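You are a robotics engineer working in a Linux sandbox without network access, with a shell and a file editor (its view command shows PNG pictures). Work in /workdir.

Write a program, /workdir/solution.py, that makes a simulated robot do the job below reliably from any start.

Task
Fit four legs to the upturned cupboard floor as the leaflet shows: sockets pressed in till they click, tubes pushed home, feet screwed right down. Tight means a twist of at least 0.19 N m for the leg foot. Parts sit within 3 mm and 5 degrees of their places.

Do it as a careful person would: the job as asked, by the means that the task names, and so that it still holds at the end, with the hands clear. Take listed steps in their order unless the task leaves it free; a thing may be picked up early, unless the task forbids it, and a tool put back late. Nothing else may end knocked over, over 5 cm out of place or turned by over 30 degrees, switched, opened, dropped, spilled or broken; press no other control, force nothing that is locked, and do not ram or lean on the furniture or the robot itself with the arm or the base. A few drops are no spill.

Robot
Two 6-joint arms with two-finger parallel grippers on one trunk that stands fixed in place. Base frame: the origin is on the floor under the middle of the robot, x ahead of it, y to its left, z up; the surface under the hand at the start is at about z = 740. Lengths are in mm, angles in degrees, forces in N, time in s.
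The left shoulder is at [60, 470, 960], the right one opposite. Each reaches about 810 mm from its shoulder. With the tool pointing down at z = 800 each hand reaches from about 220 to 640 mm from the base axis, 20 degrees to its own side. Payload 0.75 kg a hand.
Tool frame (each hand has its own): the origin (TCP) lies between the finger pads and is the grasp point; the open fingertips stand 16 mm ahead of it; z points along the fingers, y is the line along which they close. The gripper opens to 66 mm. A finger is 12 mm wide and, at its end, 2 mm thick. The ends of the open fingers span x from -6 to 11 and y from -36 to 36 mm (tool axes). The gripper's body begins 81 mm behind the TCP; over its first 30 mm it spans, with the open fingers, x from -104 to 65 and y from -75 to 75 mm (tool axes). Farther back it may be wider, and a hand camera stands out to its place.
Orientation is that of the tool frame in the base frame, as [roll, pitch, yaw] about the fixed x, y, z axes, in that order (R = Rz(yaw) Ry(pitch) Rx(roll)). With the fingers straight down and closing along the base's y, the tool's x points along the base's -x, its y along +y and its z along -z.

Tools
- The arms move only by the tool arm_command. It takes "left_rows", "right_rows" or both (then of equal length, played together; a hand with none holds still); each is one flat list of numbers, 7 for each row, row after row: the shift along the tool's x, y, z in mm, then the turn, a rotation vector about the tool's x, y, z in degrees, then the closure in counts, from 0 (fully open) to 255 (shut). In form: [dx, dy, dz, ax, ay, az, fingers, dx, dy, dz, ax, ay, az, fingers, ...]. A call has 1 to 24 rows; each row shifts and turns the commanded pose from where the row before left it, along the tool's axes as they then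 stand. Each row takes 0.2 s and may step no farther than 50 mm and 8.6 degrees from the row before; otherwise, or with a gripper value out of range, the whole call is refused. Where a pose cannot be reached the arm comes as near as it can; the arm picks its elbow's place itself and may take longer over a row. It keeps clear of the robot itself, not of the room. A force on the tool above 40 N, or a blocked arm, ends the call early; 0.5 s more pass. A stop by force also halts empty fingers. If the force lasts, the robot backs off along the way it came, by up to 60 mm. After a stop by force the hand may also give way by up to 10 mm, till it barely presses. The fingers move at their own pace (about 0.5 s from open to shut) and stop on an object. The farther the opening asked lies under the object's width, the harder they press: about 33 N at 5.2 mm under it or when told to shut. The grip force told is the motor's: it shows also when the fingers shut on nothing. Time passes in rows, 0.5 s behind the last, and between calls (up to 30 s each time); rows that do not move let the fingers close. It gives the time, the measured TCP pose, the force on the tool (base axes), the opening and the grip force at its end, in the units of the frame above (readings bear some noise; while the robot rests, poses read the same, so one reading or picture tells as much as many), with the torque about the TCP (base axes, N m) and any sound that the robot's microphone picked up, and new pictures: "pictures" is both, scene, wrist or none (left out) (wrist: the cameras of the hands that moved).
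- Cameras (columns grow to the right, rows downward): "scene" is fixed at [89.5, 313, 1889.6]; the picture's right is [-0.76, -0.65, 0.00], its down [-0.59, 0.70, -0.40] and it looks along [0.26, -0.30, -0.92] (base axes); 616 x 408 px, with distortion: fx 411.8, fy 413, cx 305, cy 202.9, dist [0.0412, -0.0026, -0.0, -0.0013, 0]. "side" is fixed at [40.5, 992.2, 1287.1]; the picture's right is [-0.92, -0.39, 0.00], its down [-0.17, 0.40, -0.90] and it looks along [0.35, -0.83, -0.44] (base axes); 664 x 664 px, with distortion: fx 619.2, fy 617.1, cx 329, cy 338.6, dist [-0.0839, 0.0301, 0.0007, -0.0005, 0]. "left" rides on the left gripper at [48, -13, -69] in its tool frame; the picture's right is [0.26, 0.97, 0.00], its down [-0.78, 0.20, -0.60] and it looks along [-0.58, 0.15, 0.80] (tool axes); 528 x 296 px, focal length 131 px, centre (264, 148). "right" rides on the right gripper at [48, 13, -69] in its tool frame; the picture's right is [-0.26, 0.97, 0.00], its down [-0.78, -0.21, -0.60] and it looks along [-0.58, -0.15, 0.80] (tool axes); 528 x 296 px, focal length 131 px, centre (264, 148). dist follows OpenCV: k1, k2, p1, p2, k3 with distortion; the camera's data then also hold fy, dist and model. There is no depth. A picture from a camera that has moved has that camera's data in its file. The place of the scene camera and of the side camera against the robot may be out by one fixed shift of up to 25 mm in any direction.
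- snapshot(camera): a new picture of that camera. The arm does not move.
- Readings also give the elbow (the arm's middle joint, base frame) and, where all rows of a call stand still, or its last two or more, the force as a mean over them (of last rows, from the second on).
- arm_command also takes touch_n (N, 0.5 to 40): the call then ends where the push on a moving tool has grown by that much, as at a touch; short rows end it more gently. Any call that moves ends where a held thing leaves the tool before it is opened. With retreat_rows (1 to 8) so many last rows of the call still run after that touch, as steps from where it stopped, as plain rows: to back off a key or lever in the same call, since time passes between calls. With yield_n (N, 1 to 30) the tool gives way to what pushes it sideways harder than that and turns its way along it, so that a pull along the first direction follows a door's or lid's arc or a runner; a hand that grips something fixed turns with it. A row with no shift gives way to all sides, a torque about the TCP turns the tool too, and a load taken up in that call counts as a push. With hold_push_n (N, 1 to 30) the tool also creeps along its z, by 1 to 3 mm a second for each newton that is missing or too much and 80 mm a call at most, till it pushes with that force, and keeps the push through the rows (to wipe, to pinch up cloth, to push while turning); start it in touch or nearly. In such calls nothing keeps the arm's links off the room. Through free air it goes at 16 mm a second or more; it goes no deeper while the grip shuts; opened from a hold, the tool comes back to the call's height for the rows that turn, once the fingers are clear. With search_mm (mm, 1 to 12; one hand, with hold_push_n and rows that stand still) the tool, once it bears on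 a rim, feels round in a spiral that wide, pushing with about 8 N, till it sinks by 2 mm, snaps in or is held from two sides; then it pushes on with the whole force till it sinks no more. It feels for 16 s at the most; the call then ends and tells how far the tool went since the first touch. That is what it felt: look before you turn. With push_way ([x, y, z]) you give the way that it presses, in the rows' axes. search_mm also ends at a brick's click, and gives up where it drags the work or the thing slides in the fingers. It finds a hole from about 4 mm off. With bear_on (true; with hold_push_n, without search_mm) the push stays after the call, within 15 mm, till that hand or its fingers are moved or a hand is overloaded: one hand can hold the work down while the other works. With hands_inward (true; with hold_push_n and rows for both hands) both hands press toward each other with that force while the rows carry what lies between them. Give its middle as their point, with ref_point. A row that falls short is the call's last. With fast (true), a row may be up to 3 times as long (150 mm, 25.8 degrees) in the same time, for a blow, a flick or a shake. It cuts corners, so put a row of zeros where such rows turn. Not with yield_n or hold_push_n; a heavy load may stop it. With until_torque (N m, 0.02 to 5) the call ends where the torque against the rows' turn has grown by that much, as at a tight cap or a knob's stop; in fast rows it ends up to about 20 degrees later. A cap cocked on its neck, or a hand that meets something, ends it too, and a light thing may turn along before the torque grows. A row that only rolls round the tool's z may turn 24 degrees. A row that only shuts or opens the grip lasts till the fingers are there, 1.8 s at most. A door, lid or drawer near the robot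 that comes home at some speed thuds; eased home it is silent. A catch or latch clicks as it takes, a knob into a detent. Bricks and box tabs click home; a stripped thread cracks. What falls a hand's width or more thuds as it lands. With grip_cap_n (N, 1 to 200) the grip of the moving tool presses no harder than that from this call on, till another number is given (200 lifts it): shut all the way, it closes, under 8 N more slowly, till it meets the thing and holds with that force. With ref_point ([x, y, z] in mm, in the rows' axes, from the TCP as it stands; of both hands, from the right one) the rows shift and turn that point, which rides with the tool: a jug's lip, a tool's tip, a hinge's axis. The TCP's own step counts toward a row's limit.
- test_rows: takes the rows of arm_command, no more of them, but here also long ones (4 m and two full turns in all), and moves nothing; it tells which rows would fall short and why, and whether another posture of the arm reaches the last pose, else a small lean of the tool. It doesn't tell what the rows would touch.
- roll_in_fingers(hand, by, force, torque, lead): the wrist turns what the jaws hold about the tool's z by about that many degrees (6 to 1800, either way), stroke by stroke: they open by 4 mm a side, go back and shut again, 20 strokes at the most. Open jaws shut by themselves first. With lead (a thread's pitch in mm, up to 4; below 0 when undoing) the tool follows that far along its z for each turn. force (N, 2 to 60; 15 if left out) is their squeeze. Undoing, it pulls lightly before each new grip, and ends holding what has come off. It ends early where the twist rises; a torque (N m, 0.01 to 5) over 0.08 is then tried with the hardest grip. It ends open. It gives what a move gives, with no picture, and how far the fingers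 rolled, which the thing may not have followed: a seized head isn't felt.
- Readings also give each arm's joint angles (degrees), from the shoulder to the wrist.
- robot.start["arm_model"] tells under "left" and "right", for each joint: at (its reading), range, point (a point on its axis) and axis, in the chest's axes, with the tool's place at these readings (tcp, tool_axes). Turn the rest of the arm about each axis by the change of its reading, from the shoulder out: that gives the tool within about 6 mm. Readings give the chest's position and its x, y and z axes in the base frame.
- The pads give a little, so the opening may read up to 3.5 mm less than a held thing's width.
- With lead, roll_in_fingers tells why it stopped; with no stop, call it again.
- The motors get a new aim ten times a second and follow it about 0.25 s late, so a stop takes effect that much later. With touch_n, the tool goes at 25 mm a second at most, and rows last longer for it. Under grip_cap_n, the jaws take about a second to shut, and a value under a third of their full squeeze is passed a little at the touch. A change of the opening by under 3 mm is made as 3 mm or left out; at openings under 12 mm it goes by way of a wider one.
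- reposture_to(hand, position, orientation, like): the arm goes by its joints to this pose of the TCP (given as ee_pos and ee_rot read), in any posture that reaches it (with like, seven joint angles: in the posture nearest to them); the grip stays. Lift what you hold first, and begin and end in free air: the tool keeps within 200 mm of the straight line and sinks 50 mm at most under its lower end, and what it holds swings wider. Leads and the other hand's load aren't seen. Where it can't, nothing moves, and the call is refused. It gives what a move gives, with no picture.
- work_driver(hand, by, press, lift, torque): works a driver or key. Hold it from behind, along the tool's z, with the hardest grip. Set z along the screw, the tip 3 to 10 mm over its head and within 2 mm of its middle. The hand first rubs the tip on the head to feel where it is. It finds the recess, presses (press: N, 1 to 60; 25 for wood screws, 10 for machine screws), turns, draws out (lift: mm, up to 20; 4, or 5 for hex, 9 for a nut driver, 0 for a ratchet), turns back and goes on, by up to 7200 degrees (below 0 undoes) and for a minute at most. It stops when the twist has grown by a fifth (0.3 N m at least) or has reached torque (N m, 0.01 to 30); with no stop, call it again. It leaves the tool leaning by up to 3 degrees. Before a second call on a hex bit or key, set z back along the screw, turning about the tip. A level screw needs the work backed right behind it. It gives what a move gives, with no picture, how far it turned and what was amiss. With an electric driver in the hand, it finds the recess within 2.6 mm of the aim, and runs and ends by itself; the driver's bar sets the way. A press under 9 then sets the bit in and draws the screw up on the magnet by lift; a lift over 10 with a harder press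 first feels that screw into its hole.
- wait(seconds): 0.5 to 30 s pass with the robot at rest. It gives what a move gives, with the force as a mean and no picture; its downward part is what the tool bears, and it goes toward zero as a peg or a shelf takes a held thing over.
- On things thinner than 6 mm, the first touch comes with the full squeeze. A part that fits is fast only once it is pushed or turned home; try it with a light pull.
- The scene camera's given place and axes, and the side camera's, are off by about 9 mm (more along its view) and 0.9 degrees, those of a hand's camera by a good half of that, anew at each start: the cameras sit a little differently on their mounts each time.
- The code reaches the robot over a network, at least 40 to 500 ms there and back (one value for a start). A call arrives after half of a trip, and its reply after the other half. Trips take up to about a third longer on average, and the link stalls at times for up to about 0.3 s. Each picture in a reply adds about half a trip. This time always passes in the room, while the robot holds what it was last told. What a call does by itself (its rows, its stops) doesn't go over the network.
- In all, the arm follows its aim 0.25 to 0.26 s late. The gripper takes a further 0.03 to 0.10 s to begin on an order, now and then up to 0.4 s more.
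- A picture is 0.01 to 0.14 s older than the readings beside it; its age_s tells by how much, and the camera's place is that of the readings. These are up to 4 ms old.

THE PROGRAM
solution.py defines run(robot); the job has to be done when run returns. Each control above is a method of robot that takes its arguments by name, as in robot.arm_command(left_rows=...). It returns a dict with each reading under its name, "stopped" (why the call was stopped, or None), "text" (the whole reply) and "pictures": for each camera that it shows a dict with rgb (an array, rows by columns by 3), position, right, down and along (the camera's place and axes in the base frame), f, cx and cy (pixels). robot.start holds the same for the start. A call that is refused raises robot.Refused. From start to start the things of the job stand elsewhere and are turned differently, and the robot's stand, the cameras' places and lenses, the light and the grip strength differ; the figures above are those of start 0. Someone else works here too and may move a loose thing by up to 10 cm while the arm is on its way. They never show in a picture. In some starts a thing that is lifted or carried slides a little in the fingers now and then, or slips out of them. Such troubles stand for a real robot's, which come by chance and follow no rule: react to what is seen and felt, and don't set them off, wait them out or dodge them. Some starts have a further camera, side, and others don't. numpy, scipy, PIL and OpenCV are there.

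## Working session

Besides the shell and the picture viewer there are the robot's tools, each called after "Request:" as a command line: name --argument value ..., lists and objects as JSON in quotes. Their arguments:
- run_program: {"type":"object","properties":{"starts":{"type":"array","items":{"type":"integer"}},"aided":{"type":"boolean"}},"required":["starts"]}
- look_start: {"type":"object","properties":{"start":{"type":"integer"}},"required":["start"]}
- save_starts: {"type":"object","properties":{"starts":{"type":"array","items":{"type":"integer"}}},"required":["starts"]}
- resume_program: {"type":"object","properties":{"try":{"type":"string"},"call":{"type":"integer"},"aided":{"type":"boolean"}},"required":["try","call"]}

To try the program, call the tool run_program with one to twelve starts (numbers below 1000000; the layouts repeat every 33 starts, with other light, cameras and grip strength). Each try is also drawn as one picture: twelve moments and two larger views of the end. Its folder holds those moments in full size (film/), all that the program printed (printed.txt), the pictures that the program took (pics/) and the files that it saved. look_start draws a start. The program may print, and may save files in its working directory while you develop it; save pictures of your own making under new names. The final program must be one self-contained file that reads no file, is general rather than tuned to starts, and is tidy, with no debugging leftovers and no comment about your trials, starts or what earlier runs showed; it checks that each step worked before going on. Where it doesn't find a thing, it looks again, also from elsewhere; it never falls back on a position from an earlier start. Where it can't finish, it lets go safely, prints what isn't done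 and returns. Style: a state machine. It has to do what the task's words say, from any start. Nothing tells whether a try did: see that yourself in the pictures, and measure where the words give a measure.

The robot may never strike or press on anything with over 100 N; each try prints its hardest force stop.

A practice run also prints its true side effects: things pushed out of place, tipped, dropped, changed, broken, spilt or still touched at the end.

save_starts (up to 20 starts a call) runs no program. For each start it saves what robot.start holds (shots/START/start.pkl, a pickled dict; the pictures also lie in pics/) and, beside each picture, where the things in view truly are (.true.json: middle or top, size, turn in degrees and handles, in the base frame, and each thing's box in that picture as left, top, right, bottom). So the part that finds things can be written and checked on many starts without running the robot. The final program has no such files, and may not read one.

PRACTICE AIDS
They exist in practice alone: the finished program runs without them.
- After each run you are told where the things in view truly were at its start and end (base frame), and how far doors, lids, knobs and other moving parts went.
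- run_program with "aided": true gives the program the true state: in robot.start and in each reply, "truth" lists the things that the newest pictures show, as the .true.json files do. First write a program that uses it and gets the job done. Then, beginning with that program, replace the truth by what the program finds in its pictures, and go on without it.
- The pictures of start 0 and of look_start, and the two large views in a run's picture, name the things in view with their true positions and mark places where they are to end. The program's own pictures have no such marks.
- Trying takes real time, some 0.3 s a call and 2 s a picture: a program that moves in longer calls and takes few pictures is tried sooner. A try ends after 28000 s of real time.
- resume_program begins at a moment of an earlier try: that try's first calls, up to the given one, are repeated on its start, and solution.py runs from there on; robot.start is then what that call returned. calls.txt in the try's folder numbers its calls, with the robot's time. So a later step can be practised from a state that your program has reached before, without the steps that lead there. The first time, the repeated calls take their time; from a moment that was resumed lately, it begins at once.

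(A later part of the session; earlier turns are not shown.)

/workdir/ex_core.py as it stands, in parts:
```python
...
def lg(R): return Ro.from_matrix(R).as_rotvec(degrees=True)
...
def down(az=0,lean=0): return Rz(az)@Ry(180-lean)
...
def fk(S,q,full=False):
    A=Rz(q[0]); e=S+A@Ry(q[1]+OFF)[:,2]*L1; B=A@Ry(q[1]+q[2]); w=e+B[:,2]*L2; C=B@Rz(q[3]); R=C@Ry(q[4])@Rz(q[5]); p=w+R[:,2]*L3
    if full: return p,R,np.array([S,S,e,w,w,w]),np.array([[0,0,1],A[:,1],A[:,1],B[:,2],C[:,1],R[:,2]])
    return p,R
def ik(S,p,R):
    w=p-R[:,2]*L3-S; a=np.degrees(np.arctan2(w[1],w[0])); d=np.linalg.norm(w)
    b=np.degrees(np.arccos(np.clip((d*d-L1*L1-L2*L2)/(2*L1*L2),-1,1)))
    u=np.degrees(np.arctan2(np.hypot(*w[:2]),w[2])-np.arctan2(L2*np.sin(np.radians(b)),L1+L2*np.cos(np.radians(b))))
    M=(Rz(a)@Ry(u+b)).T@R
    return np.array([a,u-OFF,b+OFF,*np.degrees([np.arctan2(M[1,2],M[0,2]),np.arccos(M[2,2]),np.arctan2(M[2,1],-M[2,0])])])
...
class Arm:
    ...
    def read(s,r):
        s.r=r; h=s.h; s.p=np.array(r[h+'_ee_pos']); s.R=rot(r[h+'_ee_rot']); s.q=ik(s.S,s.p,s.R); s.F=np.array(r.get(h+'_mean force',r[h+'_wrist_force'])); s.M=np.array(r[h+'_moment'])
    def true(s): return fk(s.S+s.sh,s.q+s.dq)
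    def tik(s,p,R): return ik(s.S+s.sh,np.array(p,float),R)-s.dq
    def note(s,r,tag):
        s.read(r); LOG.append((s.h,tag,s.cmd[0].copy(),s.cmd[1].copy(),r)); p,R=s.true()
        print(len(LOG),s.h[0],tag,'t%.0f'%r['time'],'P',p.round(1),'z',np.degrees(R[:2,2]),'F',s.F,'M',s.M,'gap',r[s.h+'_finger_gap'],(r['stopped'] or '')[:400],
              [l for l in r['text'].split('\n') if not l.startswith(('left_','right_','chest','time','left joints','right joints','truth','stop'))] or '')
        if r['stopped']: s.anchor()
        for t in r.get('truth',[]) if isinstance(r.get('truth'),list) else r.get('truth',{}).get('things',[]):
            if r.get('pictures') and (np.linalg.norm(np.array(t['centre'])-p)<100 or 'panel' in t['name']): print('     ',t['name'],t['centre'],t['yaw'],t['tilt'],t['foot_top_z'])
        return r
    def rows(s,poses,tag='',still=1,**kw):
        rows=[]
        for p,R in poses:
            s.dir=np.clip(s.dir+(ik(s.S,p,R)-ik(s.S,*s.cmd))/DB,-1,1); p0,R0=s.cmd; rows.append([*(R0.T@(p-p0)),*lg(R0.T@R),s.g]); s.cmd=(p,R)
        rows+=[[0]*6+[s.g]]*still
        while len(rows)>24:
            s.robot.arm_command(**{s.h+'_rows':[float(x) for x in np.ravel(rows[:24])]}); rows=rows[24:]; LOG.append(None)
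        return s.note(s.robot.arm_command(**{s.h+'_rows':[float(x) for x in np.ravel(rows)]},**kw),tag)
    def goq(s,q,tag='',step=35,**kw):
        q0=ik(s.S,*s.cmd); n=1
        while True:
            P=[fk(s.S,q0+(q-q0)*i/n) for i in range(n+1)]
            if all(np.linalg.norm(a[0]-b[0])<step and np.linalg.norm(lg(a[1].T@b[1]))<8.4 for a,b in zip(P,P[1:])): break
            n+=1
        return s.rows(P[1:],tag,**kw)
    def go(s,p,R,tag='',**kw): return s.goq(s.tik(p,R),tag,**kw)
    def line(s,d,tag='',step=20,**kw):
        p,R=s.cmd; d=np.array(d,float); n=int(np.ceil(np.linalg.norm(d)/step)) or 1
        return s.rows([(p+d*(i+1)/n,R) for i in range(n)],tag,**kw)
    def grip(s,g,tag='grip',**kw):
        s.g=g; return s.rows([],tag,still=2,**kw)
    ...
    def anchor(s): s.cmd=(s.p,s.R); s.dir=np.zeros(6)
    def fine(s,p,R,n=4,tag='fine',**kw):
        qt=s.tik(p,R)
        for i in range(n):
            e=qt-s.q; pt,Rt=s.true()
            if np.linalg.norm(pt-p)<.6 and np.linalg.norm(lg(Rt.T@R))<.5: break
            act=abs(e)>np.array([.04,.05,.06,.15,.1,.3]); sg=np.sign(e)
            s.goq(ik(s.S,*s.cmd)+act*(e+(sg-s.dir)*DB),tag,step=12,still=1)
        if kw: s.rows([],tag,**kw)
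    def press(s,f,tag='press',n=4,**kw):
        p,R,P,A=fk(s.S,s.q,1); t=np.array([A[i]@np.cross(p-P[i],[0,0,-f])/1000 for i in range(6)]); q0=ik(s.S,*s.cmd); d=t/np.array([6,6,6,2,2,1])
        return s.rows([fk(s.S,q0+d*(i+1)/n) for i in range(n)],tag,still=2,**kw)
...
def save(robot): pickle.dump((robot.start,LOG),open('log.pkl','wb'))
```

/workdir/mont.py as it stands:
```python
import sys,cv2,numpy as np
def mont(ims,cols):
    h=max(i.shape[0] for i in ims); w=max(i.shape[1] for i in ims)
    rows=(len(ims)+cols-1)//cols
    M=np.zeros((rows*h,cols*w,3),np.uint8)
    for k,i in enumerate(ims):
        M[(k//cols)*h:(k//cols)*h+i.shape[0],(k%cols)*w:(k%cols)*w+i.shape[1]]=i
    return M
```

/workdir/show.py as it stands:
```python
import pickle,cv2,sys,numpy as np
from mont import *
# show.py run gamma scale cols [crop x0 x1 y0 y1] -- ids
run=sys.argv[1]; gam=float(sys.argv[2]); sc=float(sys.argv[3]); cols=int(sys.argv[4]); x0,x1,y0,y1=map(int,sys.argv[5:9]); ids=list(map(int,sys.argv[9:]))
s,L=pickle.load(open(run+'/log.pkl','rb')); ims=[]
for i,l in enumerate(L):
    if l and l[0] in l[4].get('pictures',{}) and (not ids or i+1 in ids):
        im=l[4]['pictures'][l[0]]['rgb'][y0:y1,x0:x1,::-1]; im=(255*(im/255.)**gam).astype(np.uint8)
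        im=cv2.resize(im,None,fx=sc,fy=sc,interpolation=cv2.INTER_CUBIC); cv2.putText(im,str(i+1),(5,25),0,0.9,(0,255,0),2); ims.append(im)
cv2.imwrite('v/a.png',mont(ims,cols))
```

View /workdir/v/a.png

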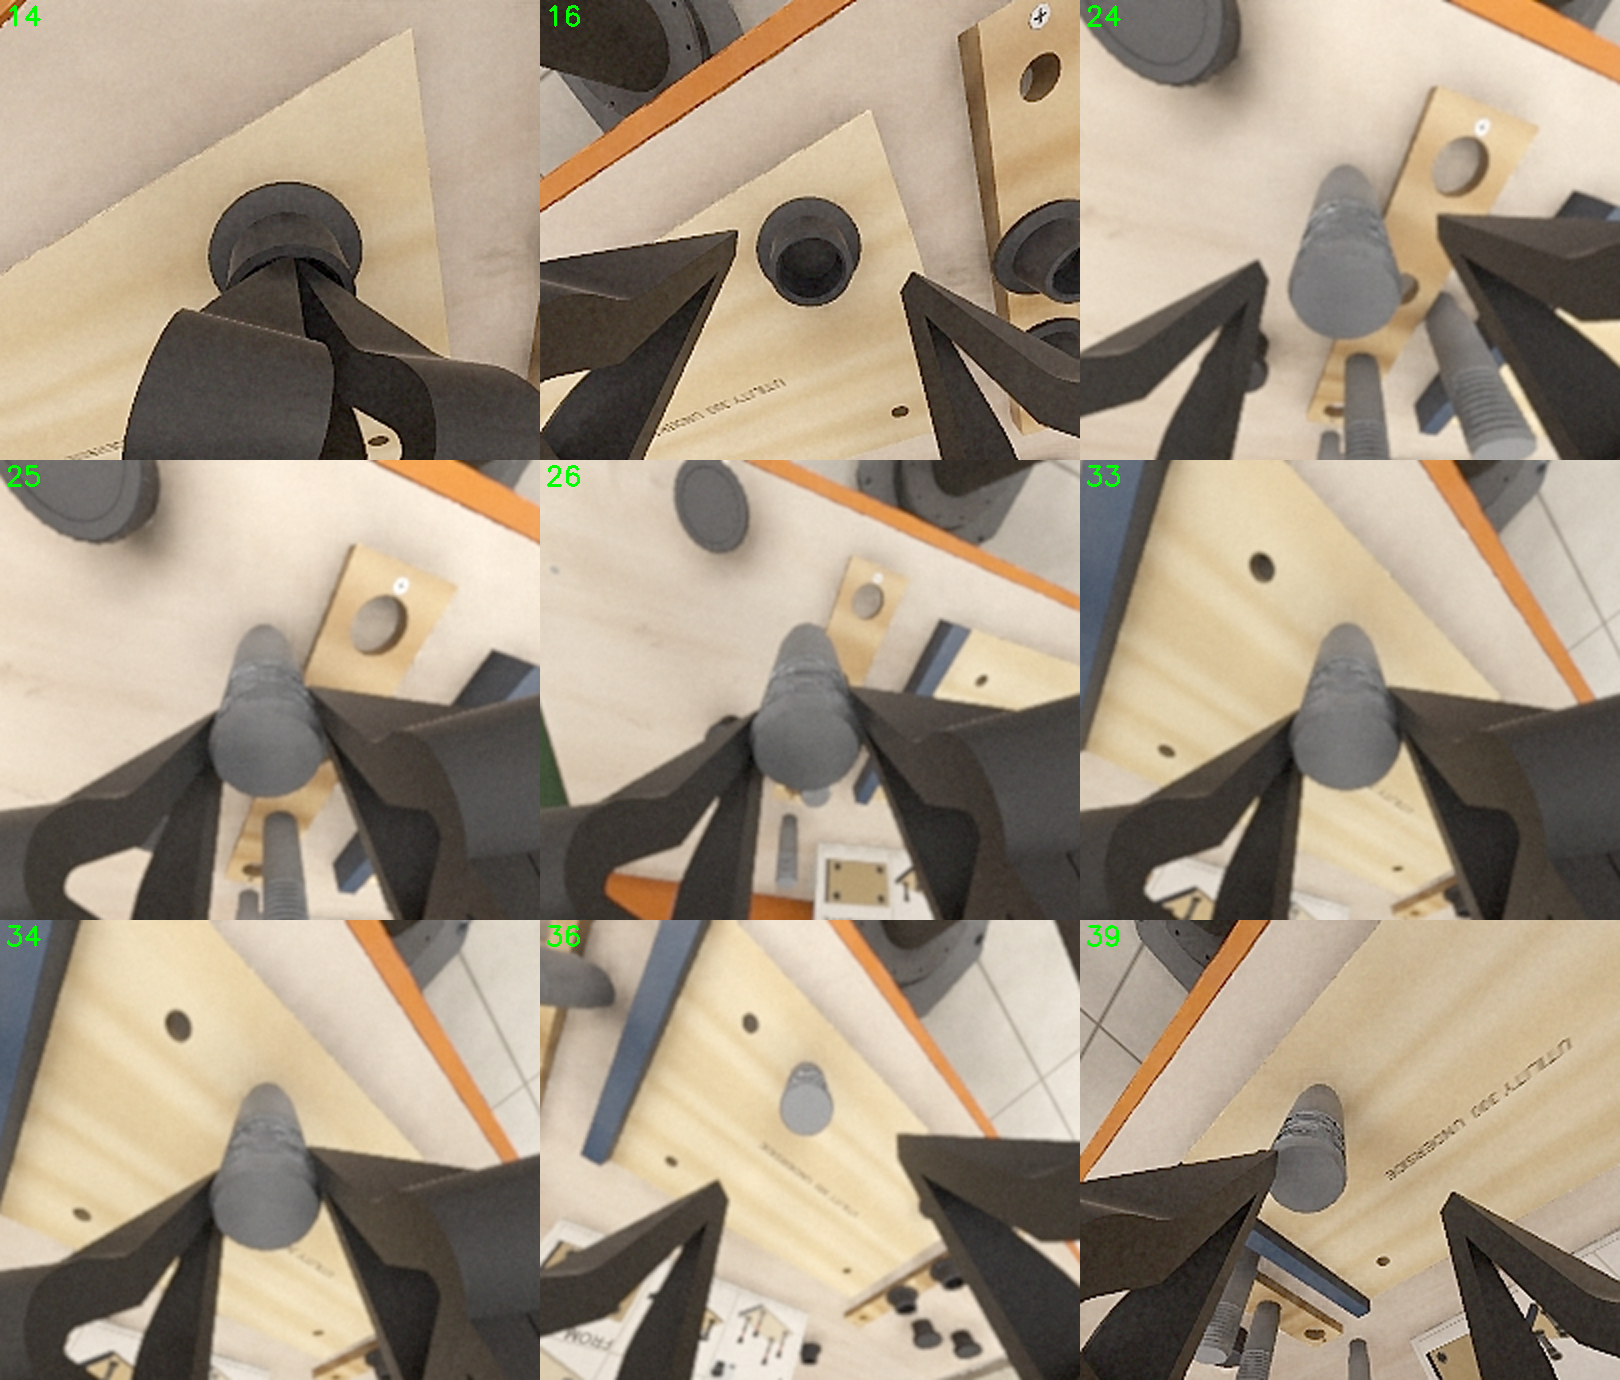

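```bash
cd /workdir; cat ex_core.py > solution.py; cat >> solution.py <<'E'
def run(robot):
    try: main(robot)
    finally: save(robot)
def main(robot):
    a=Arm(robot,'left'); b=Arm(robot,'right'); W=dict(pictures='wrist')
    R=down(-55); a.line([-12,-8,5]); a.fine([370.5,-3,895],R,n=2); a.fine([370.5,-3,865],R,n=2); a.grip(255,**W); a.line([0,0,60],'lift')
    R=down(-40); a.go([363,221,925],R); a.fine([363,220,905],R,**W)
    for i in range(7): a.line([0,0,-4],'down',step=2,still=2)
    a.rows([],'look',**W)
    f=0
    for i in range(7):
        r=a.press(5); f+=5
        if r['stopped']: f=0; break
    a.rows([],'look',**W)
    a.press(-f); a.grip(0); a.line([0,0,70],'up',**W)
    R=down(0); a.go([551,469,950],R); a.go([551,469,830],R); a.fine([551,469,810],R,n=2,**W); a.fine([551,469,782],R,n=1,**W); a.grip(255,**W); a.line([0,0,170],'lift',**W)
    R=down(-40); a.go([363,221,950],R); a.fine([363,220,930],R,**W)
    for i in range(6): a.line([0,0,-4],'down',step=2,still=2)
    a.rows([],'look',**W)
E
```

```text
(no output)
```

Request:
resume_program --try "006_start0" --call 79 --aided true

```text
start 0: the program ran to its end; ended at 216 s after 52 calls; force stops 0; side effects: leg tube1 on the floor; leg foot1 is still touched; picture: runs/007_start0/film.png
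truly, at the start (base frame, mm): leg tube middle [370.0, -288.0, 800.0], turned -32.0 degrees; leg tube middle [438.0, -185.0, 800.0], turned 93.0 degrees; leg tube middle [513.0, -230.0, 800.0], turned -90.0 degrees; leg tube middle [687.0, -216.0, 800.0], turned 116.0 degrees; leg socket middle [337.0, 345.0, 763.0], turned -90.0 degrees; leg foot middle [551.0, 469.0, 760.0], turned -7.0 degrees; leg socket middle [425.0, 345.0, 763.0], turned -90.0 degrees; leg foot middle [520.0, 565.0, 760.0], turned -49.0 degrees; leg socket middle [513.0, 345.0, 763.0], turned -90.0 degrees; leg foot middle [315.0, -378.0, 760.0], turned 99.0 degrees; leg socket middle [758.0, 349.0, 760.0], turned 98.0 degrees; leg foot middle [531.0, -339.0, 760.0], turned -80.0 degrees; cupboard floor panel middle [460.0, 59.0, 758.0], turned -90.0 degrees
truly, at the end (base frame, mm): leg tube middle [-2405.0, 2219.0, 19.0], turned 65.0 degrees; leg tube middle [438.0, -185.0, 800.0], turned 93.0 degrees; leg tube middle [513.0, -230.0, 800.0], turned -90.0 degrees; leg tube middle [687.0, -216.0, 800.0], turned 116.0 degrees; leg socket middle [361.0, 221.0, 766.0], turned -111.0 degrees; leg foot middle [363.0, 219.0, 881.0], turned -47.0 degrees; leg socket middle [425.0, 345.0, 763.0], turned -90.0 degrees; leg foot middle [520.0, 565.0, 760.0], turned -49.0 degrees; leg socket middle [513.0, 345.0, 763.0], turned -90.0 degrees; leg foot middle [315.0, -378.0, 760.0], turned 99.0 degrees; leg socket middle [758.0, 349.0, 760.0], turned 98.0 degrees; leg foot middle [531.0, -339.0, 760.0], turned -80.0 degrees; cupboard floor panel middle [451.0, 68.0, 758.0], turned -88.0 degrees
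90  808.00] z [-0.16 -0.27] F [ 9.05 -0.52 -1.42] M [ 0.07  0.08 -0.01] gap 66.0  
      leg foot [551.0, 469.0, 760.0] -7.0 0 [740.0, 781.0]
      cupboard floor panel [451.0, 68.0, 758.0] -88.0 0 [740.0, 776.0]
38 l fine t194 P [ 551.60  469.70  784.40] z [ 0.23  0.28] F [-0.80 -0.80  3.30] M [-0.02 -0.02 -0.04] gap 66.0  
39 l fine t195 P [ 551.50  469.70  784.20] z [ 0.23  0.28] F [-1.07  0.23  2.47] M [-0.03  0.01 -0.05] gap 66.0  
      leg foot [551.0, 469.0, 760.0] -7.0 0 [740.0, 781.0]
      cupboard floor panel [451.0, 68.0, 758.0] -88.0 0 [740.0, 776.0]
40 l grip t196 P [ 551.40  469.80  784.10] z [ 0.23  0.28] F [ 0.05  0.07  3.43] M [-0.05  0.04  0.00] gap 54.2  
      leg foot [551.0, 469.0, 761.0] -7.0 0 [740.0, 781.0]
      cupboard floor panel [451.0, 68.0, 758.0] -88.0 0 [740.0, 776.0]
41 l lift t199 P [ 546.10  472.80  937.10] z [-2.07  0.43] F [ 0.00 -0.50 -4.50] M [-0.04 -0.09  0.03] gap 54.2  
      leg foot [544.0, 472.0, 913.0] -6.0 2 [892.0, 935.0]
42 l  t202 P [ 359.70  223.10  954.10] z [ 0.31 -0.92] F [ 6.90 -6.90 -0.80] M [ 0.04  0.07  0.04] gap 54.2  
43 l fine t204 P [ 364.10  220.50  933.20] z [ 0.23 -0.38] F [ 0.70  0.20  2.90] M [ 0.09  0.03  0.08] gap 54.2  
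44 l fine t205 P [ 363.30  220.40  930.00] z [ 0.17  0.18] F [ 1.30 -0.20  2.70] M [ 0.04  0.01  0.05] gap 54.2  
45 l fine t206 P [ 363.10  220.40  929.80] z [ 0.11  0.10] F [ 0.92 -0.72  2.79] M [ 0.05 -0.02  0.11] gap 54.2  
      leg foot [362.0, 220.0, 905.0] -47.0 1 [884.0, 925.0]
      cupboard floor panel [451.0, 68.0, 758.0] -88.0 0 [740.0, 776.0]
46 l down t207 P [ 363.50  220.00  926.70] z [ 0.10  0.10] F [ 0.96 -0.71  3.02] M [ 0.10  0.07  0.05] gap 54.2  
47 l down t209 P [ 363.80  219.90  922.50] z [ 0.10  0.09] F [ 0.81 -0.57  3.11] M [ 0.07  0.07  0.04] gap 54.2  
48 l down t210 P [ 363.40  219.80  918.30] z [ 0.01  0.15] F [-0.01 -0.31  2.43] M [ 0.09  0.01  0.10] gap 54.2  
49 l down t212 P [ 363.60  219.70  913.70] z [ 0.01  0.14] F [ 0.84 -0.19  2.64] M [ 0.14  0.02  0.04] gap 54.2  
50 l down t213 P [ 363.70  219.50  909.90] z [ 0.08  0.07] F [ 1.01 -0.75  3.02] M [ 0.07  0.06  0.08] gap 54.2  
51 l down t215 P [ 363.30  219.30  906.40] z [ 0.07  0.06] F [ 0.71 -0.78  2.85] M [ 0.13  0.05  0.07] gap 54.2  
52 l look t216 P [ 363.20  219.30  906.20] z [-0.00  0.13] F [ 1.30 -0.80  3.02] M [ 0.09  0.03  0.06] gap 54.2  
      leg foot [363.0, 219.0, 881.0] -47.0 1 [860.0, 902.0]
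      cupboard floor panel [451.0, 68.0, 758.0] -88.0 0 [740.0, 776.0]
```

```bash
cd /workdir; head -48 runs/007_start0/printed.txt | grep -v panel | cut -c1-200;  python3 show.py runs/007_start0 0.7 1.6 4 130 400 0 230
```

```text
1 l  t137 P [ 373.40    8.10  903.20] z [ 0.32  0.97] F [ 7.20 -9.90 -2.30] M [-0.10  0.03 -0.07] gap 65.8  
2 l fine t139 P [372.90  -3.80 903.40] z [ 0.44 -0.53] F [-9.30 14.20 -1.20] M [-0.03 -0.07  0.09] gap 65.8  
3 l fine t140 P [370.40  -1.00 889.10] z [-0.03  0.13] F [ 5.50 -7.50  1.10] M [ 0.06  0.12  0.02] gap 65.8  
4 l fine t141 P [372.00  -4.20 871.60] z [ 0.31 -0.37] F [ 1.20 -2.00  3.10] M [ 0.09  0.09  0.07] gap 65.8  
5 l fine t142 P [370.60  -2.80 863.00] z [-0.10  0.20] F [-3.20  6.50  1.70] M [-0.11 -0.01  0.07] gap 65.8  
6 l grip t144 P [370.70  -2.70 862.90] z [-0.10  0.20] F [ 1.36 -1.86  3.43] M [ 0.21 -0.15  0.07] gap 32.3  
      leg tube [371.0, -5.0, 818.0] -8.0 1 [758.0, 878.0]
7 l lift t146 P [ 367.10    1.80  903.70] z [-1.43  1.96] F [ 0.50 -0.20 -5.80] M [-0.05 -0.09 -0.03] gap 32.2  
8 l  t148 P [ 365.00  222.30  929.10] z [ 0.15 -1.09] F [ 6.60 -6.90 -0.50] M [ 0.09  0.05  0.08] gap 32.2  
9 l fine t150 P [ 361.70  219.10  907.50] z [ 0.32 -0.14] F [ 0.50  0.20  2.90] M [ 0.03  0.08 -0.09] gap 32.2  
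10 l fine t151 P [ 362.30  219.60  904.70] z [ 0.20  0.20] F [-4.80  2.20  0.30] M [ 0.02  0.14  0.14] gap 32.2  
11 l fine t152 P [ 360.80  219.30  904.70] z [-0.40 -0.07] F [-4.40  2.60 -0.70] M [ 0.02 -0.09  0.07] gap 32.2  
12 l fine t153 P [ 363.90  220.40  905.10] z [-0.06  0.04] F [-6.20  5.00  0.00] M [ 0.01  0.09  0.03] gap 32.2  
13 l fine t154 P [ 364.20  220.30  905.10] z [-0.06  0.04] F [-6.28  4.63 -0.29] M [ 0.02  0.12  0.01] gap 32.2  
      leg tube [365.0, 218.0, 862.0] 7.0 1 [802.0, 922.0]
14 l down t156 P [ 366.90  218.70  903.30] z [ 0.54 -0.33] F [-2.33  1.04  1.19] M [ 0.03  0.14  0.05] gap 32.2  
15 l down t157 P [ 367.90  217.60  902.00] z [ 0.84 -0.59] F [ 0.56 -0.66  2.74] M [ 0.02  0.11  0.05] gap 32.2  
16 l down t158 P [ 368.50  217.30  898.30] z [ 0.84 -0.59] F [ 0.90 -0.55  2.58] M [ 0.03  0.13  0.04] gap 32.2  
17 l down t160 P [ 368.10  217.40  894.50] z [ 0.83 -0.60] F [ 0.59 -1.02  3.10] M [ 0.05  0.09  0.07] gap 32.2  
18 l down t162 P [ 368.20  217.60  890.30] z [ 0.82 -0.61] F [ 0.85 -0.69  2.91] M [ 0.03  0.09  0.04] gap 32.2  
19 l down t163 P [ 369.10  217.00  889.40] z [ 1.04 -0.66] F [ 2.03 -1.51  9.70] M [ 0.22  0.10  0.07] gap 32.2  
20 l down t164 P [ 370.90  215.50  889.10] z [ 1.66 -1.17] F [ 0.09 -0.19 12.83] M [ 0.28  0.07  0.02] gap 32.2  
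21 l look t165 P [ 371.00  215.40  889.10] z [ 1.66 -1.17] F [-0.18  0.02 13.06] M [ 0.21  0.08  0.02] gap 32.2  
      leg tube [372.0, 213.0, 846.0] 8.0 1 [786.0, 906.0]
22 l press t167 P [ 371.30  214.90  889.10] z [ 1.88 -1.36] F [ 2.58 -2.00 15.89] M [ 0.13  0.01 -0.09] gap 32.2  
23 l press t169 P [ 371.20  214.80  889.00] z [ 1.96 -1.43] F [ 2.54 -2.30 20.12] M [ 0.05 -0.35 -0.03] gap 32.2  
24 l press t171 P [ 371.10  214.80  888.90] z [ 1.96 -1.43] F [-0.68  0.18 20.95] M [-0.02 -0.30 -0.04] gap 32.2  
25 l press t173 P [ 370.90  214.80  888.90] z [ 1.96 -1.43] F [-0.08  0.00 24.61] M [-0.05 -0.24 -0.03] gap 32.2  
26 l press t175 P [ 370.50  214.60  888.80] z [ 1.82 -1.44] F [ 0.04 -0.16 27.00] M [ 0.09 -0.23  0.00] gap 32.2  
27 l press t177 P [ 370.40  214.50  888.70] z [ 1.89 -1.51] F [-0.42 -0.47 30.12] M [ 0.08 -0.26  0.05] gap 32.2  
28 l press t179 P [ 370.40  214.40  888.60] z [ 1.83 -1.58] F [ 1.10 -1.22 34.19] M [ 0.08 -0.19  0.00] gap 32.2  
29 l look t180 P [ 370.40  214.40  888.50] z [ 1.83 -1.58] F [ 0.63 -1.29 34.47] M [ 0.09 -0.13 -0.04] gap 32.2  
      leg tube [372.0, 212.0, 846.0] 8.0 0 [786.0, 906.0]
30 l press t181 P [ 370.20  214.40  888.70] z [ 1.75 -1.52] F [ 0.69 -1.38 11.41] M [-0.03  0.05  0.00] gap 32.2  
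31 l grip t183 P [ 367.80  216.80  882.60] z [ 0.97 -0.89] F [ 0.63 -1.00  4.65] M [ 0.01  0.07  0.06] gap 66.0  
32 l up t184 P [ 363.20  221.60  939.10] z [-0.41  0.43] F [-0.40  0.90 -4.40] M [-0.12 -0.05 -0.04] gap 66.0  ['heard: thud, thud']
33 l  t187 P [ 542.30  472.90  951.60] z [-0.06 -2.14] F [-11.40  -0.90  -1.60] M [ 0.01 -0.10  0.06] gap 66.0  
34 l  t189 P [ 548.60  470.80  835.80] z [ 0.87 -2.28] F [ 1.90  0.30  2.10] M [ 0.05  0.08  0.05] gap 66.0  
35 l fine t191 P [ 551.70  464.50  810.00] z [-0.07  0.14] F [-10.30  -0.10   2.40] M [-0.04  0.09 -0.09] gap 66.0  
36 l fine t192 P [ 550.30  467.90  808.00] z [-0.16 -0.27] F [ 9.50  0.30 -1.70] M [ 0.07  0.10  0.01] gap 66.0  
37 l fine t192 P [ 550.20  467.90  808.00] z [-0.16 -0.27] F [ 9.05 -0.52 -1.42] M [ 0.07  0.08 -0.01] gap 66.0  
      leg foot [551.0, 469.0, 760.0] -7.0 0 [740.0, 781.0]
```

View /workdir/v/a.png

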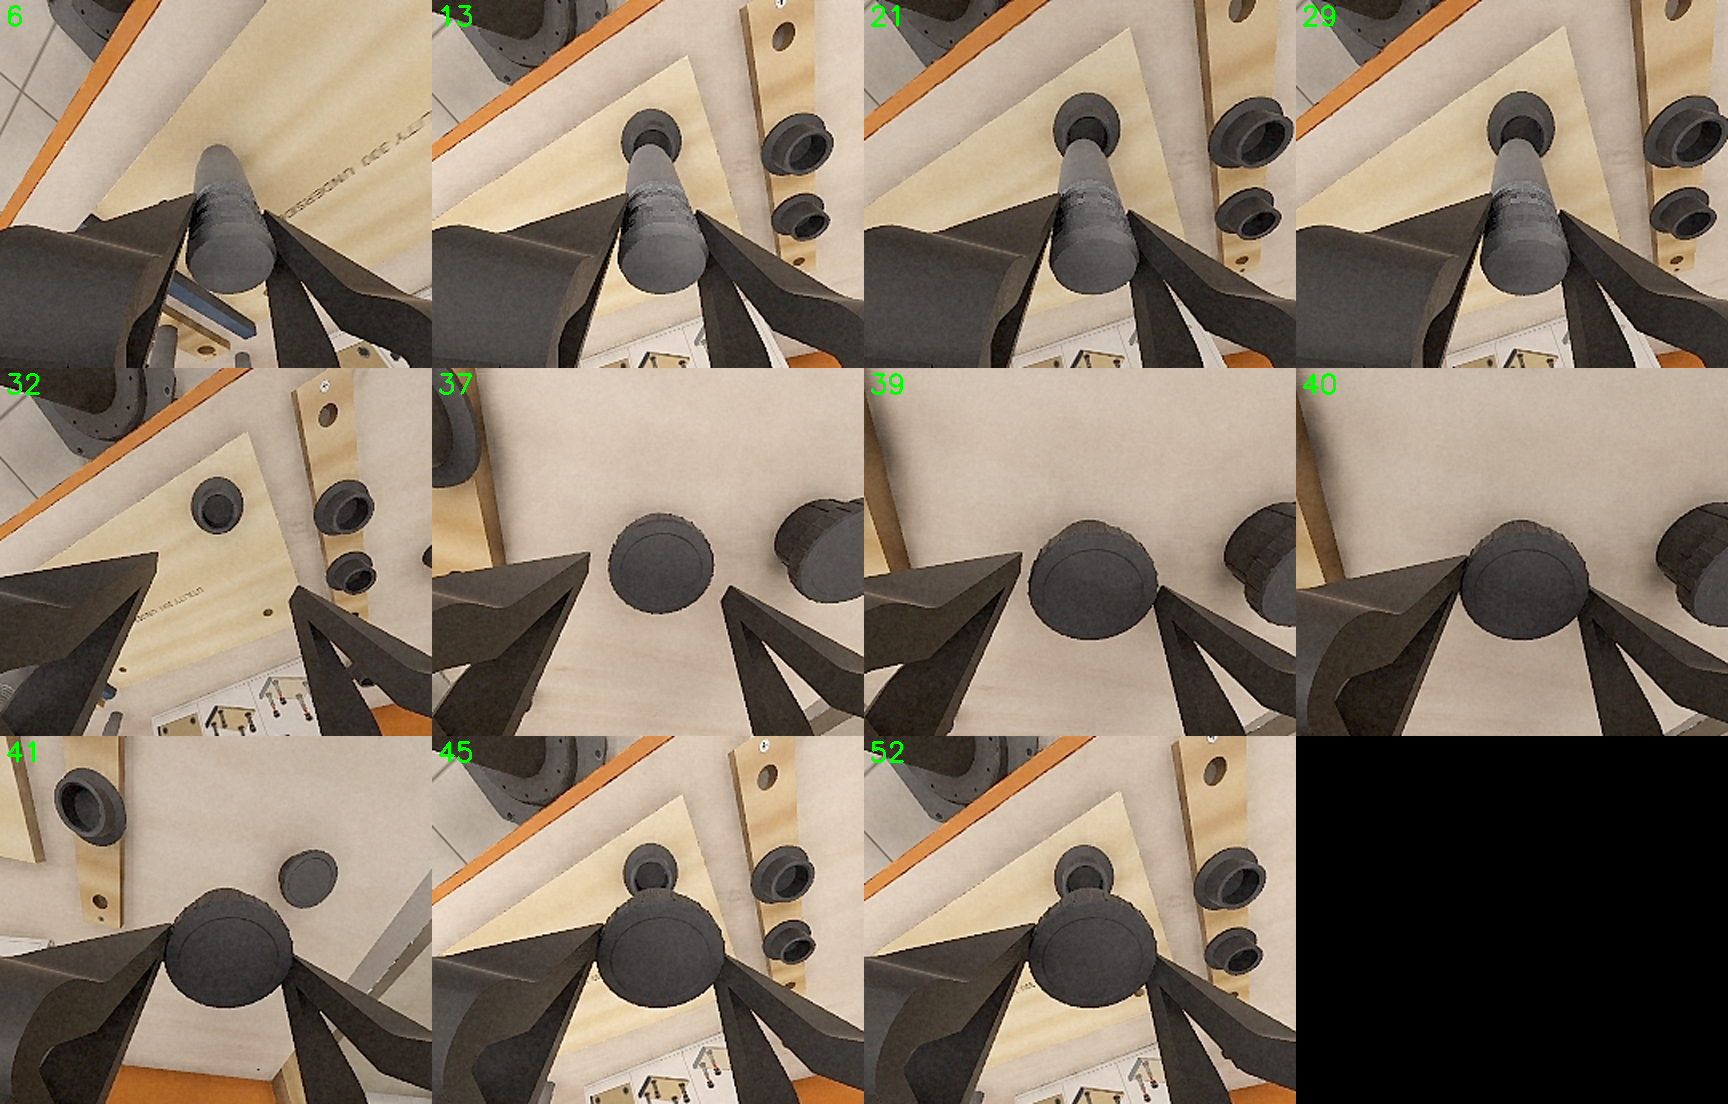

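```bash
cd /workdir; python3 - <<'E'
s=open('ex_core.py').read()
s=s.replace("    def press(s","""    def appr(s,p,R,n=4,tol=.7,**kw):
        p=np.array(p,float); qt=s.tik(p,R); up=s.tik(p+[0,0,10],R)-qt; up=np.where(up<0,-1,1)*np.maximum(abs(up),np.array([.6,1.8,1.4,.6,.9,.8]))
        qc=ik(s.S,*s.cmd)+qt-s.q
        s.goq(qc+up,'pre',still=0)
        for i in range(n):
            s.rows([fk(s.S,qc+up*k) for k in ((.6,1,1) if i else ())+(.7,.45,.25,.1,0)],'appr')
            pt,Rt=s.true()
            if np.linalg.norm((pt-p)[:2])<tol and abs(pt[2]-p[2])<2 and np.linalg.norm(lg(Rt.T@R))<.6: break
            qc=qc+qt-s.q
        if kw: s.rows([],'look',**kw)
    def sink(s,d,tag='sink',step=2,**kw):
        p,R=s.true(); q0=ik(s.S,*s.cmd); n=int(np.ceil(abs(d)/step)); qa=s.tik(p,R)
        return s.rows([fk(s.S,q0+s.tik(p-[0,0,d*(i+1)/n],R)-qa) for i in range(n)],tag,**kw)
    def press(s""")
open('ex_core.py','w').write(s)
E
cat ex_core.py > solution.py; cat >> solution.py <<'E'
def run(robot):
    try: main(robot)
    finally: save(robot)
def main(robot):
    a=Arm(robot,'left'); b=Arm(robot,'right'); W=dict(pictures='wrist'); a.g=255
    R=down(-40); a.appr([360.3,222.8,897],R,**W)
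    for i in range(8): a.sink(4,still=2)
    a.rows([],'look',**W)
    f=0
    for i in range(6):
        r=a.press(5); f+=5
        if r['stopped']: f=0; break
    a.rows([],'look',**W)
    a.press(-f-10); a.grip(0); a.sink(-70,step=15,**W)
    R=down(0); a.go([551,469,950],R); a.go([551,469,830],R); a.appr([551,469,805],R); a.sink(23,step=4,**W); a.grip(255,**W); a.sink(-170,step=25,**W)
    R=down(-40); a.go([363,221,950],R); a.appr([361.8,221,932],R,**W)
    for i in range(6): a.sink(4,still=2)
    a.rows([],'look',**W)
E
```

```text
(no output)
```

Request:
resume_program --try "007_start0" --call 87 --aided true

```text
start 0: the program ran to its end; ended at 232 s after 48 calls; force stops 0; side effects: leg foot1 is still touched; picture: runs/008_start0/film.png
truly, at the start (base frame, mm): leg tube middle [370.0, -288.0, 800.0], turned -32.0 degrees; leg tube middle [438.0, -185.0, 800.0], turned 93.0 degrees; leg tube middle [513.0, -230.0, 800.0], turned -90.0 degrees; leg tube middle [687.0, -216.0, 800.0], turned 116.0 degrees; leg socket middle [337.0, 345.0, 763.0], turned -90.0 degrees; leg foot middle [551.0, 469.0, 760.0], turned -7.0 degrees; leg socket middle [425.0, 345.0, 763.0], turned -90.0 degrees; leg foot middle [520.0, 565.0, 760.0], turned -49.0 degrees; leg socket middle [513.0, 345.0, 763.0], turned -90.0 degrees; leg foot middle [315.0, -378.0, 760.0], turned 99.0 degrees; leg socket middle [758.0, 349.0, 760.0], turned 98.0 degrees; leg foot middle [531.0, -339.0, 760.0], turned -80.0 degrees; cupboard floor panel middle [460.0, 59.0, 758.0], turned -90.0 degrees
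truly, at the end (base frame, mm): leg tube middle [361.0, 220.0, 823.0], turned 8.0 degrees; leg tube middle [438.0, -185.0, 800.0], turned 93.0 degrees; leg tube middle [513.0, -230.0, 800.0], turned -90.0 degrees; leg tube middle [687.0, -216.0, 800.0], turned 116.0 degrees; leg socket middle [361.0, 221.0, 765.0], turned -111.0 degrees; leg foot middle [362.0, 219.0, 890.0], turned -48.0 degrees; leg socket middle [425.0, 345.0, 763.0], turned -90.0 degrees; leg foot middle [520.0, 565.0, 760.0], turned -49.0 degrees; leg socket middle [513.0, 345.0, 763.0], turned -90.0 degrees; leg foot middle [315.0, -378.0, 760.0], turned 99.0 degrees; leg socket middle [758.0, 349.0, 760.0], turned 98.0 degrees; leg foot middle [531.0, -339.0, 760.0], turned -80.0 degrees; cupboard floor panel middle [451.0, 68.0, 758.0], turned -88.0 degrees
0  3.00] M [ 0.05  0.11 -0.05] gap 66.0  
      leg foot [551.0, 469.0, 760.0] -7.0 0 [740.0, 781.0]
      cupboard floor panel [451.0, 68.0, 758.0] -88.0 0 [740.0, 776.0]
33 l grip t206 P [ 551.60  467.60  782.00] z [-0.06 -0.02] F [ 1.11  0.53  2.92] M [ 0.06  0.09 -0.03] gap 54.2  
      leg foot [551.0, 467.0, 761.0] -7.0 0 [740.0, 781.0]
      cupboard floor panel [451.0, 68.0, 758.0] -88.0 0 [740.0, 776.0]
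34 l sink t208 P [ 546.40  468.30  933.30] z [-2.36  0.02] F [ 0.30 -0.50 -4.80] M [ 0.06 -0.09 -0.09] gap 54.2  
      leg foot [545.0, 467.0, 912.0] -7.0 2 [890.0, 934.0]
35 l  t211 P [ 361.50  222.20  949.10] z [-0.15  0.10] F [ 7.30 -5.80 -1.50] M [ 0.00  0.07 -0.05] gap 54.2  
36 l pre t212 P [ 364.90  222.40  951.60] z [ 1.42 -0.67] F [ 8.30 -6.80  0.50] M [-0.01  0.12 -0.09] gap 54.2  
37 l appr t214 P [ 362.70  221.80  941.00] z [ 1.49 -0.76] F [ 0.90 -1.00  3.70] M [ 0.13  0.05  0.06] gap 54.2  
38 l appr t216 P [ 360.60  220.10  931.30] z [-0.74  0.17] F [-0.70  0.90  1.90] M [-0.01  0.05  0.11] gap 54.2  
39 l appr t219 P [ 362.60  221.50  933.70] z [ 0.70 -0.13] F [ 0.20 -0.60  2.80] M [ 0.09  0.07  0.04] gap 54.2  
40 l appr t221 P [ 361.80  220.20  931.20] z [-0.03  0.09] F [ 1.70 -0.80  2.60] M [ 0.11  0.03  0.04] gap 54.2  
41 l look t222 P [ 361.70  220.30  930.50] z [-0.11  0.16] F [-0.52  0.48  1.95] M [ 0.07  0.00  0.08] gap 54.1  
      leg foot [361.0, 220.0, 908.0] -48.0 0 [887.0, 928.0]
      cupboard floor panel [451.0, 68.0, 758.0] -88.0 0 [740.0, 776.0]
42 l sink t224 P [ 361.40  220.30  927.40] z [-0.04  0.09] F [ 0.83 -0.40  3.33] M [ 0.09  0.03  0.07] gap 54.1  
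43 l sink t225 P [ 361.00  220.50  923.60] z [-0.04  0.08] F [ 1.14 -0.82  2.87] M [ 0.11  0.05  0.08] gap 54.1  
44 l sink t227 P [ 361.00  220.60  920.10] z [-0.05  0.07] F [ 0.80 -0.86  3.29] M [ 0.11  0.05  0.06] gap 54.1  
45 l sink t228 P [ 360.70  220.40  915.90] z [-0.05  0.06] F [ 0.67 -0.65  2.77] M [ 0.10  0.05  0.08] gap 54.1  
46 l sink t230 P [ 361.50  220.80  912.60] z [ 0.08  0.07] F [ 1.20 -0.11  5.06] M [ 0.23  0.05  0.08] gap 54.1  
47 l sink t231 P [ 362.60  219.80  912.40] z [ 0.39 -0.19] F [ 1.10 -0.24 11.00] M [ 0.26  0.18  0.07] gap 54.2  
48 l look t232 P [ 362.70  219.70  912.40] z [ 0.39 -0.19] F [ 1.30 -0.11 11.57] M [ 0.29  0.14  0.05] gap 54.2  
      leg tube [361.0, 220.0, 823.0] 8.0 1 [762.0, 883.0]
      leg foot [362.0, 219.0, 890.0] -48.0 1 [869.0, 911.0]
      cupboard floor panel [451.0, 68.0, 758.0] -88.0 0 [740.0, 776.0]
```

```bash
cd /workdir; cat runs/008_start0/printed.txt | grep -v panel | cut -c1-170 | head -48
```

```text
1 l pre t149 P [ 366.40  225.80  919.60] z [ 1.51 -0.84] F [ 4.30 -4.00 -0.40] M [ 0.00  0.09  0.03] gap 32.2  
2 l appr t151 P [ 360.50  222.40  906.80] z [ 1.13 -0.57] F [ 1.00 -0.30  2.80] M [ 0.10  0.07 -0.05] gap 32.2  
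3 l appr t154 P [ 359.50  222.60  895.80] z [-0.06 -0.25] F [ 1.30  1.20  1.70] M [ 0.06  0.06 -0.10] gap 32.2  
4 l appr t156 P [ 360.30  223.20  896.70] z [ 0.12  0.11] F [ 1.20 -0.50  2.90] M [ 0.06  0.10 -0.10] gap 32.2  
5 l look t157 P [ 360.00  223.10  895.90] z [ 0.05  0.17] F [ 0.32  0.48  2.26] M [ 0.03 -0.02 -0.07] gap 32.2  
      leg tube [361.0, 221.0, 853.0] 7.0 1 [792.0, 913.0]
6 l sink t159 P [ 360.60  222.60  892.60] z [ 0.12  0.10] F [ 0.96 -0.34  2.78] M [ 0.10  0.08 -0.05] gap 32.2  
7 l sink t160 P [ 359.80  223.00  888.70] z [ 0.03  0.16] F [ 0.95 -0.23  2.72] M [ 0.11  0.05 -0.02] gap 32.2  
8 l sink t162 P [ 360.00  223.00  886.70] z [ 0.03  0.15] F [ 0.11  0.30  5.51] M [ 0.21  0.14  0.04] gap 32.2  
9 l sink t163 P [ 360.20  223.50  881.60] z [ 0.08  0.22] F [ 1.01  0.08  3.42] M [ 0.19  0.04  0.00] gap 32.2  
10 l sink t164 P [ 360.00  223.40  877.00] z [ 0.00  0.27] F [ 0.48  0.42  2.86] M [ 0.07  0.01 -0.01] gap 32.2  
11 l sink t166 P [ 360.40  223.40  873.60] z [-0.01  0.27] F [ 1.18 -0.11  3.21] M [ 0.15  0.08 -0.03] gap 32.2  
12 l sink t168 P [ 360.30  223.60  869.30] z [-0.01  0.26] F [ 1.15 -0.53  3.27] M [ 0.15  0.04 -0.03] gap 32.2  
13 l sink t169 P [ 360.50  223.40  866.50] z [-0.02  0.25] F [ 0.73 -0.15  6.13] M [ 0.19  0.08  0.05] gap 32.2  
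14 l look t170 P [ 360.50  223.40  866.50] z [-0.02  0.25] F [ 0.47 -0.43  6.86] M [ 0.22  0.09  0.04] gap 32.2  
      leg tube [361.0, 221.0, 823.0] 7.0 1 [763.0, 883.0]
15 l press t172 P [ 360.80  223.10  866.30] z [ 0.13  0.13] F [ 2.45 -1.04 11.34] M [ 0.19 -0.01 -0.06] gap 32.2  
16 l press t174 P [ 360.70  223.00  866.20] z [ 0.27  0.14] F [ 2.96 -1.57 15.24] M [ 0.24  0.04 -0.09] gap 32.2  
17 l press t176 P [ 360.70  223.00  866.20] z [ 0.27  0.14] F [ 2.56 -1.66 18.23] M [ 0.33 -0.09  0.03] gap 32.2  
18 l press t178 P [ 360.50  223.00  866.10] z [ 0.27  0.14] F [-2.61  2.45 19.31] M [-0.03 -0.35 -0.10] gap 32.2  
19 l press t179 P [ 360.60  222.90  866.10] z [ 0.27  0.14] F [ 1.65 -0.46 25.68] M [ 0.26 -0.02 -0.07] gap 32.2  
20 l press t181 P [ 360.40  222.80  866.00] z [ 0.21  0.06] F [-2.37  2.21 27.60] M [ 0.03 -0.34  0.00] gap 32.2  
21 l look t182 P [ 360.30  222.80  866.00] z [ 0.13  0.12] F [-4.94  4.09 26.72] M [ 0.01 -0.34  0.01] gap 32.2  
      leg tube [361.0, 221.0, 823.0] 7.0 0 [763.0, 883.0]
22 l press t184 P [ 360.20  222.80  866.20] z [ 0.01 -0.03] F [-3.13  2.33  0.38] M [ 0.19  0.09  0.06] gap 32.2  
23 l grip t185 P [ 361.10  222.60  866.20] z [ 0.29 -0.00] F [-0.61  0.92  0.76] M [ 0.04  0.09 -0.05] gap 66.0  
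24 l sink t187 P [ 358.60  224.50  927.90] z [-0.73  0.65] F [ 0.60  0.10 -5.30] M [-0.05 -0.06 -0.10] gap 66.0  
25 l  t190 P [ 542.90  468.90  951.40] z [-0.07 -0.75] F [-12.30   0.00  -1.70] M [ 0.04 -0.08  0.03] gap 66.0  
26 l  t192 P [ 549.60  468.00  835.60] z [ 0.64 -0.91] F [ 0.80  0.00  3.10] M [ 0.04  0.14  0.00] gap 66.0  
27 l pre t193 P [ 553.90  472.70  823.20] z [ 1.02  0.46] F [-10.20  -0.90   1.20] M [-0.06  0.11  0.00] gap 66.0  
28 l appr t195 P [ 551.60  468.50  805.20] z [ 0.23  0.03] F [ 1.20 -0.60  3.50] M [-0.04 -0.04 -0.10] gap 66.0  
29 l appr t197 P [ 547.50  470.10  803.30] z [-0.86 -0.08] F [-6.40  0.90  2.10] M [-0.01 -0.04 -0.06] gap 66.0  
30 l appr t200 P [ 553.50  468.80  807.30] z [ 0.74  0.03] F [ 1.10  0.60  2.50] M [ 0.02  0.13 -0.11] gap 66.0  
31 l appr t202 P [ 551.80  468.10  804.40] z [ 0.04 -0.07] F [ 2.60  1.00  2.30] M [ 0.04  0.10 -0.04] gap 66.0  
32 l sink t204 P [ 551.80  467.70  782.50] z [-0.06 -0.02] F [ 1.10 -0.20  3.00] M [ 0.05  0.11 -0.05] gap 66.0  
      leg foot [551.0, 469.0, 760.0] -7.0 0 [740.0, 781.0]
33 l grip t206 P [ 551.60  467.60  782.00] z [-0.06 -0.02] F [ 1.11  0.53  2.92] M [ 0.06  0.09 -0.03] gap 54.2  
      leg foot [551.0, 467.0, 761.0] -7.0 0 [740.0, 781.0]
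34 l sink t208 P [ 546.40  468.30  933.30] z [-2.36  0.02] F [ 0.30 -0.50 -4.80] M [ 0.06 -0.09 -0.09] gap 54.2  
      leg foot [545.0, 467.0, 912.0] -7.0 2 [890.0, 934.0]
35 l  t211 P [ 361.50  222.20  949.10] z [-0.15  0.10] F [ 7.30 -5.80 -1.50] M [ 0.00  0.07 -0.05] gap 54.2  
36 l pre t212 P [ 364.90  222.40  951.60] z [ 1.42 -0.67] F [ 8.30 -6.80  0.50] M [-0.01  0.12 -0.09] gap 54.2  
37 l appr t214 P [ 362.70  221.80  941.00] z [ 1.49 -0.76] F [ 0.90 -1.00  3.70] M [ 0.13  0.05  0.06] gap 54.2  
38 l appr t216 P [ 360.60  220.10  931.30] z [-0.74  0.17] F [-0.70  0.90  1.90] M [-0.01  0.05  0.11] gap 54.2  
39 l appr t219 P [ 362.60  221.50  933.70] z [ 0.70 -0.13] F [ 0.20 -0.60  2.80] M [ 0.09  0.07  0.04] gap 54.2  
40 l appr t221 P [ 361.80  220.20  931.20] z [-0.03  0.09] F [ 1.70 -0.80  2.60] M [ 0.11  0.03  0.04] gap 54.2  
41 l look t222 P [ 361.70  220.30  930.50] z [-0.11  0.16] F [-0.52  0.48  1.95] M [ 0.07  0.00  0.08] gap 54.1  
      leg foot [361.0, 220.0, 908.0] -48.0 0 [887.0, 928.0]
```

```bash
cd /workdir; cat ex_core.py > solution.py; cat >> solution.py <<'E'
def run(robot):
    try: main(robot)
    finally: save(robot)
def main(robot):
    a=Arm(robot,'left'); b=Arm(robot,'right'); W=dict(pictures='wrist'); a.g=255
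    def roll(d,step=15,**kw):
        q=ik(a.S,*a.cmd); n=int(np.ceil(abs(d)/step))
        return a.rows([fk(a.S,q+[0,0,0,0,0,d*(i+1)/n]) for i in range(n)],'roll%d'%d,still=2,**kw)
    a.rows([],'look',**W)
    for i in range(4): roll(30,**W)
    a.press(-8); a.grip(0,**W); a.anchor()
    for i in range(3):
        r=robot.roll_in_fingers(hand='left',by=360,force=15,torque=0.3,lead=3); a.note(r,'rif'); a.anchor(); a.rows([],'look',**W)
E
```

```text
(no output)
```

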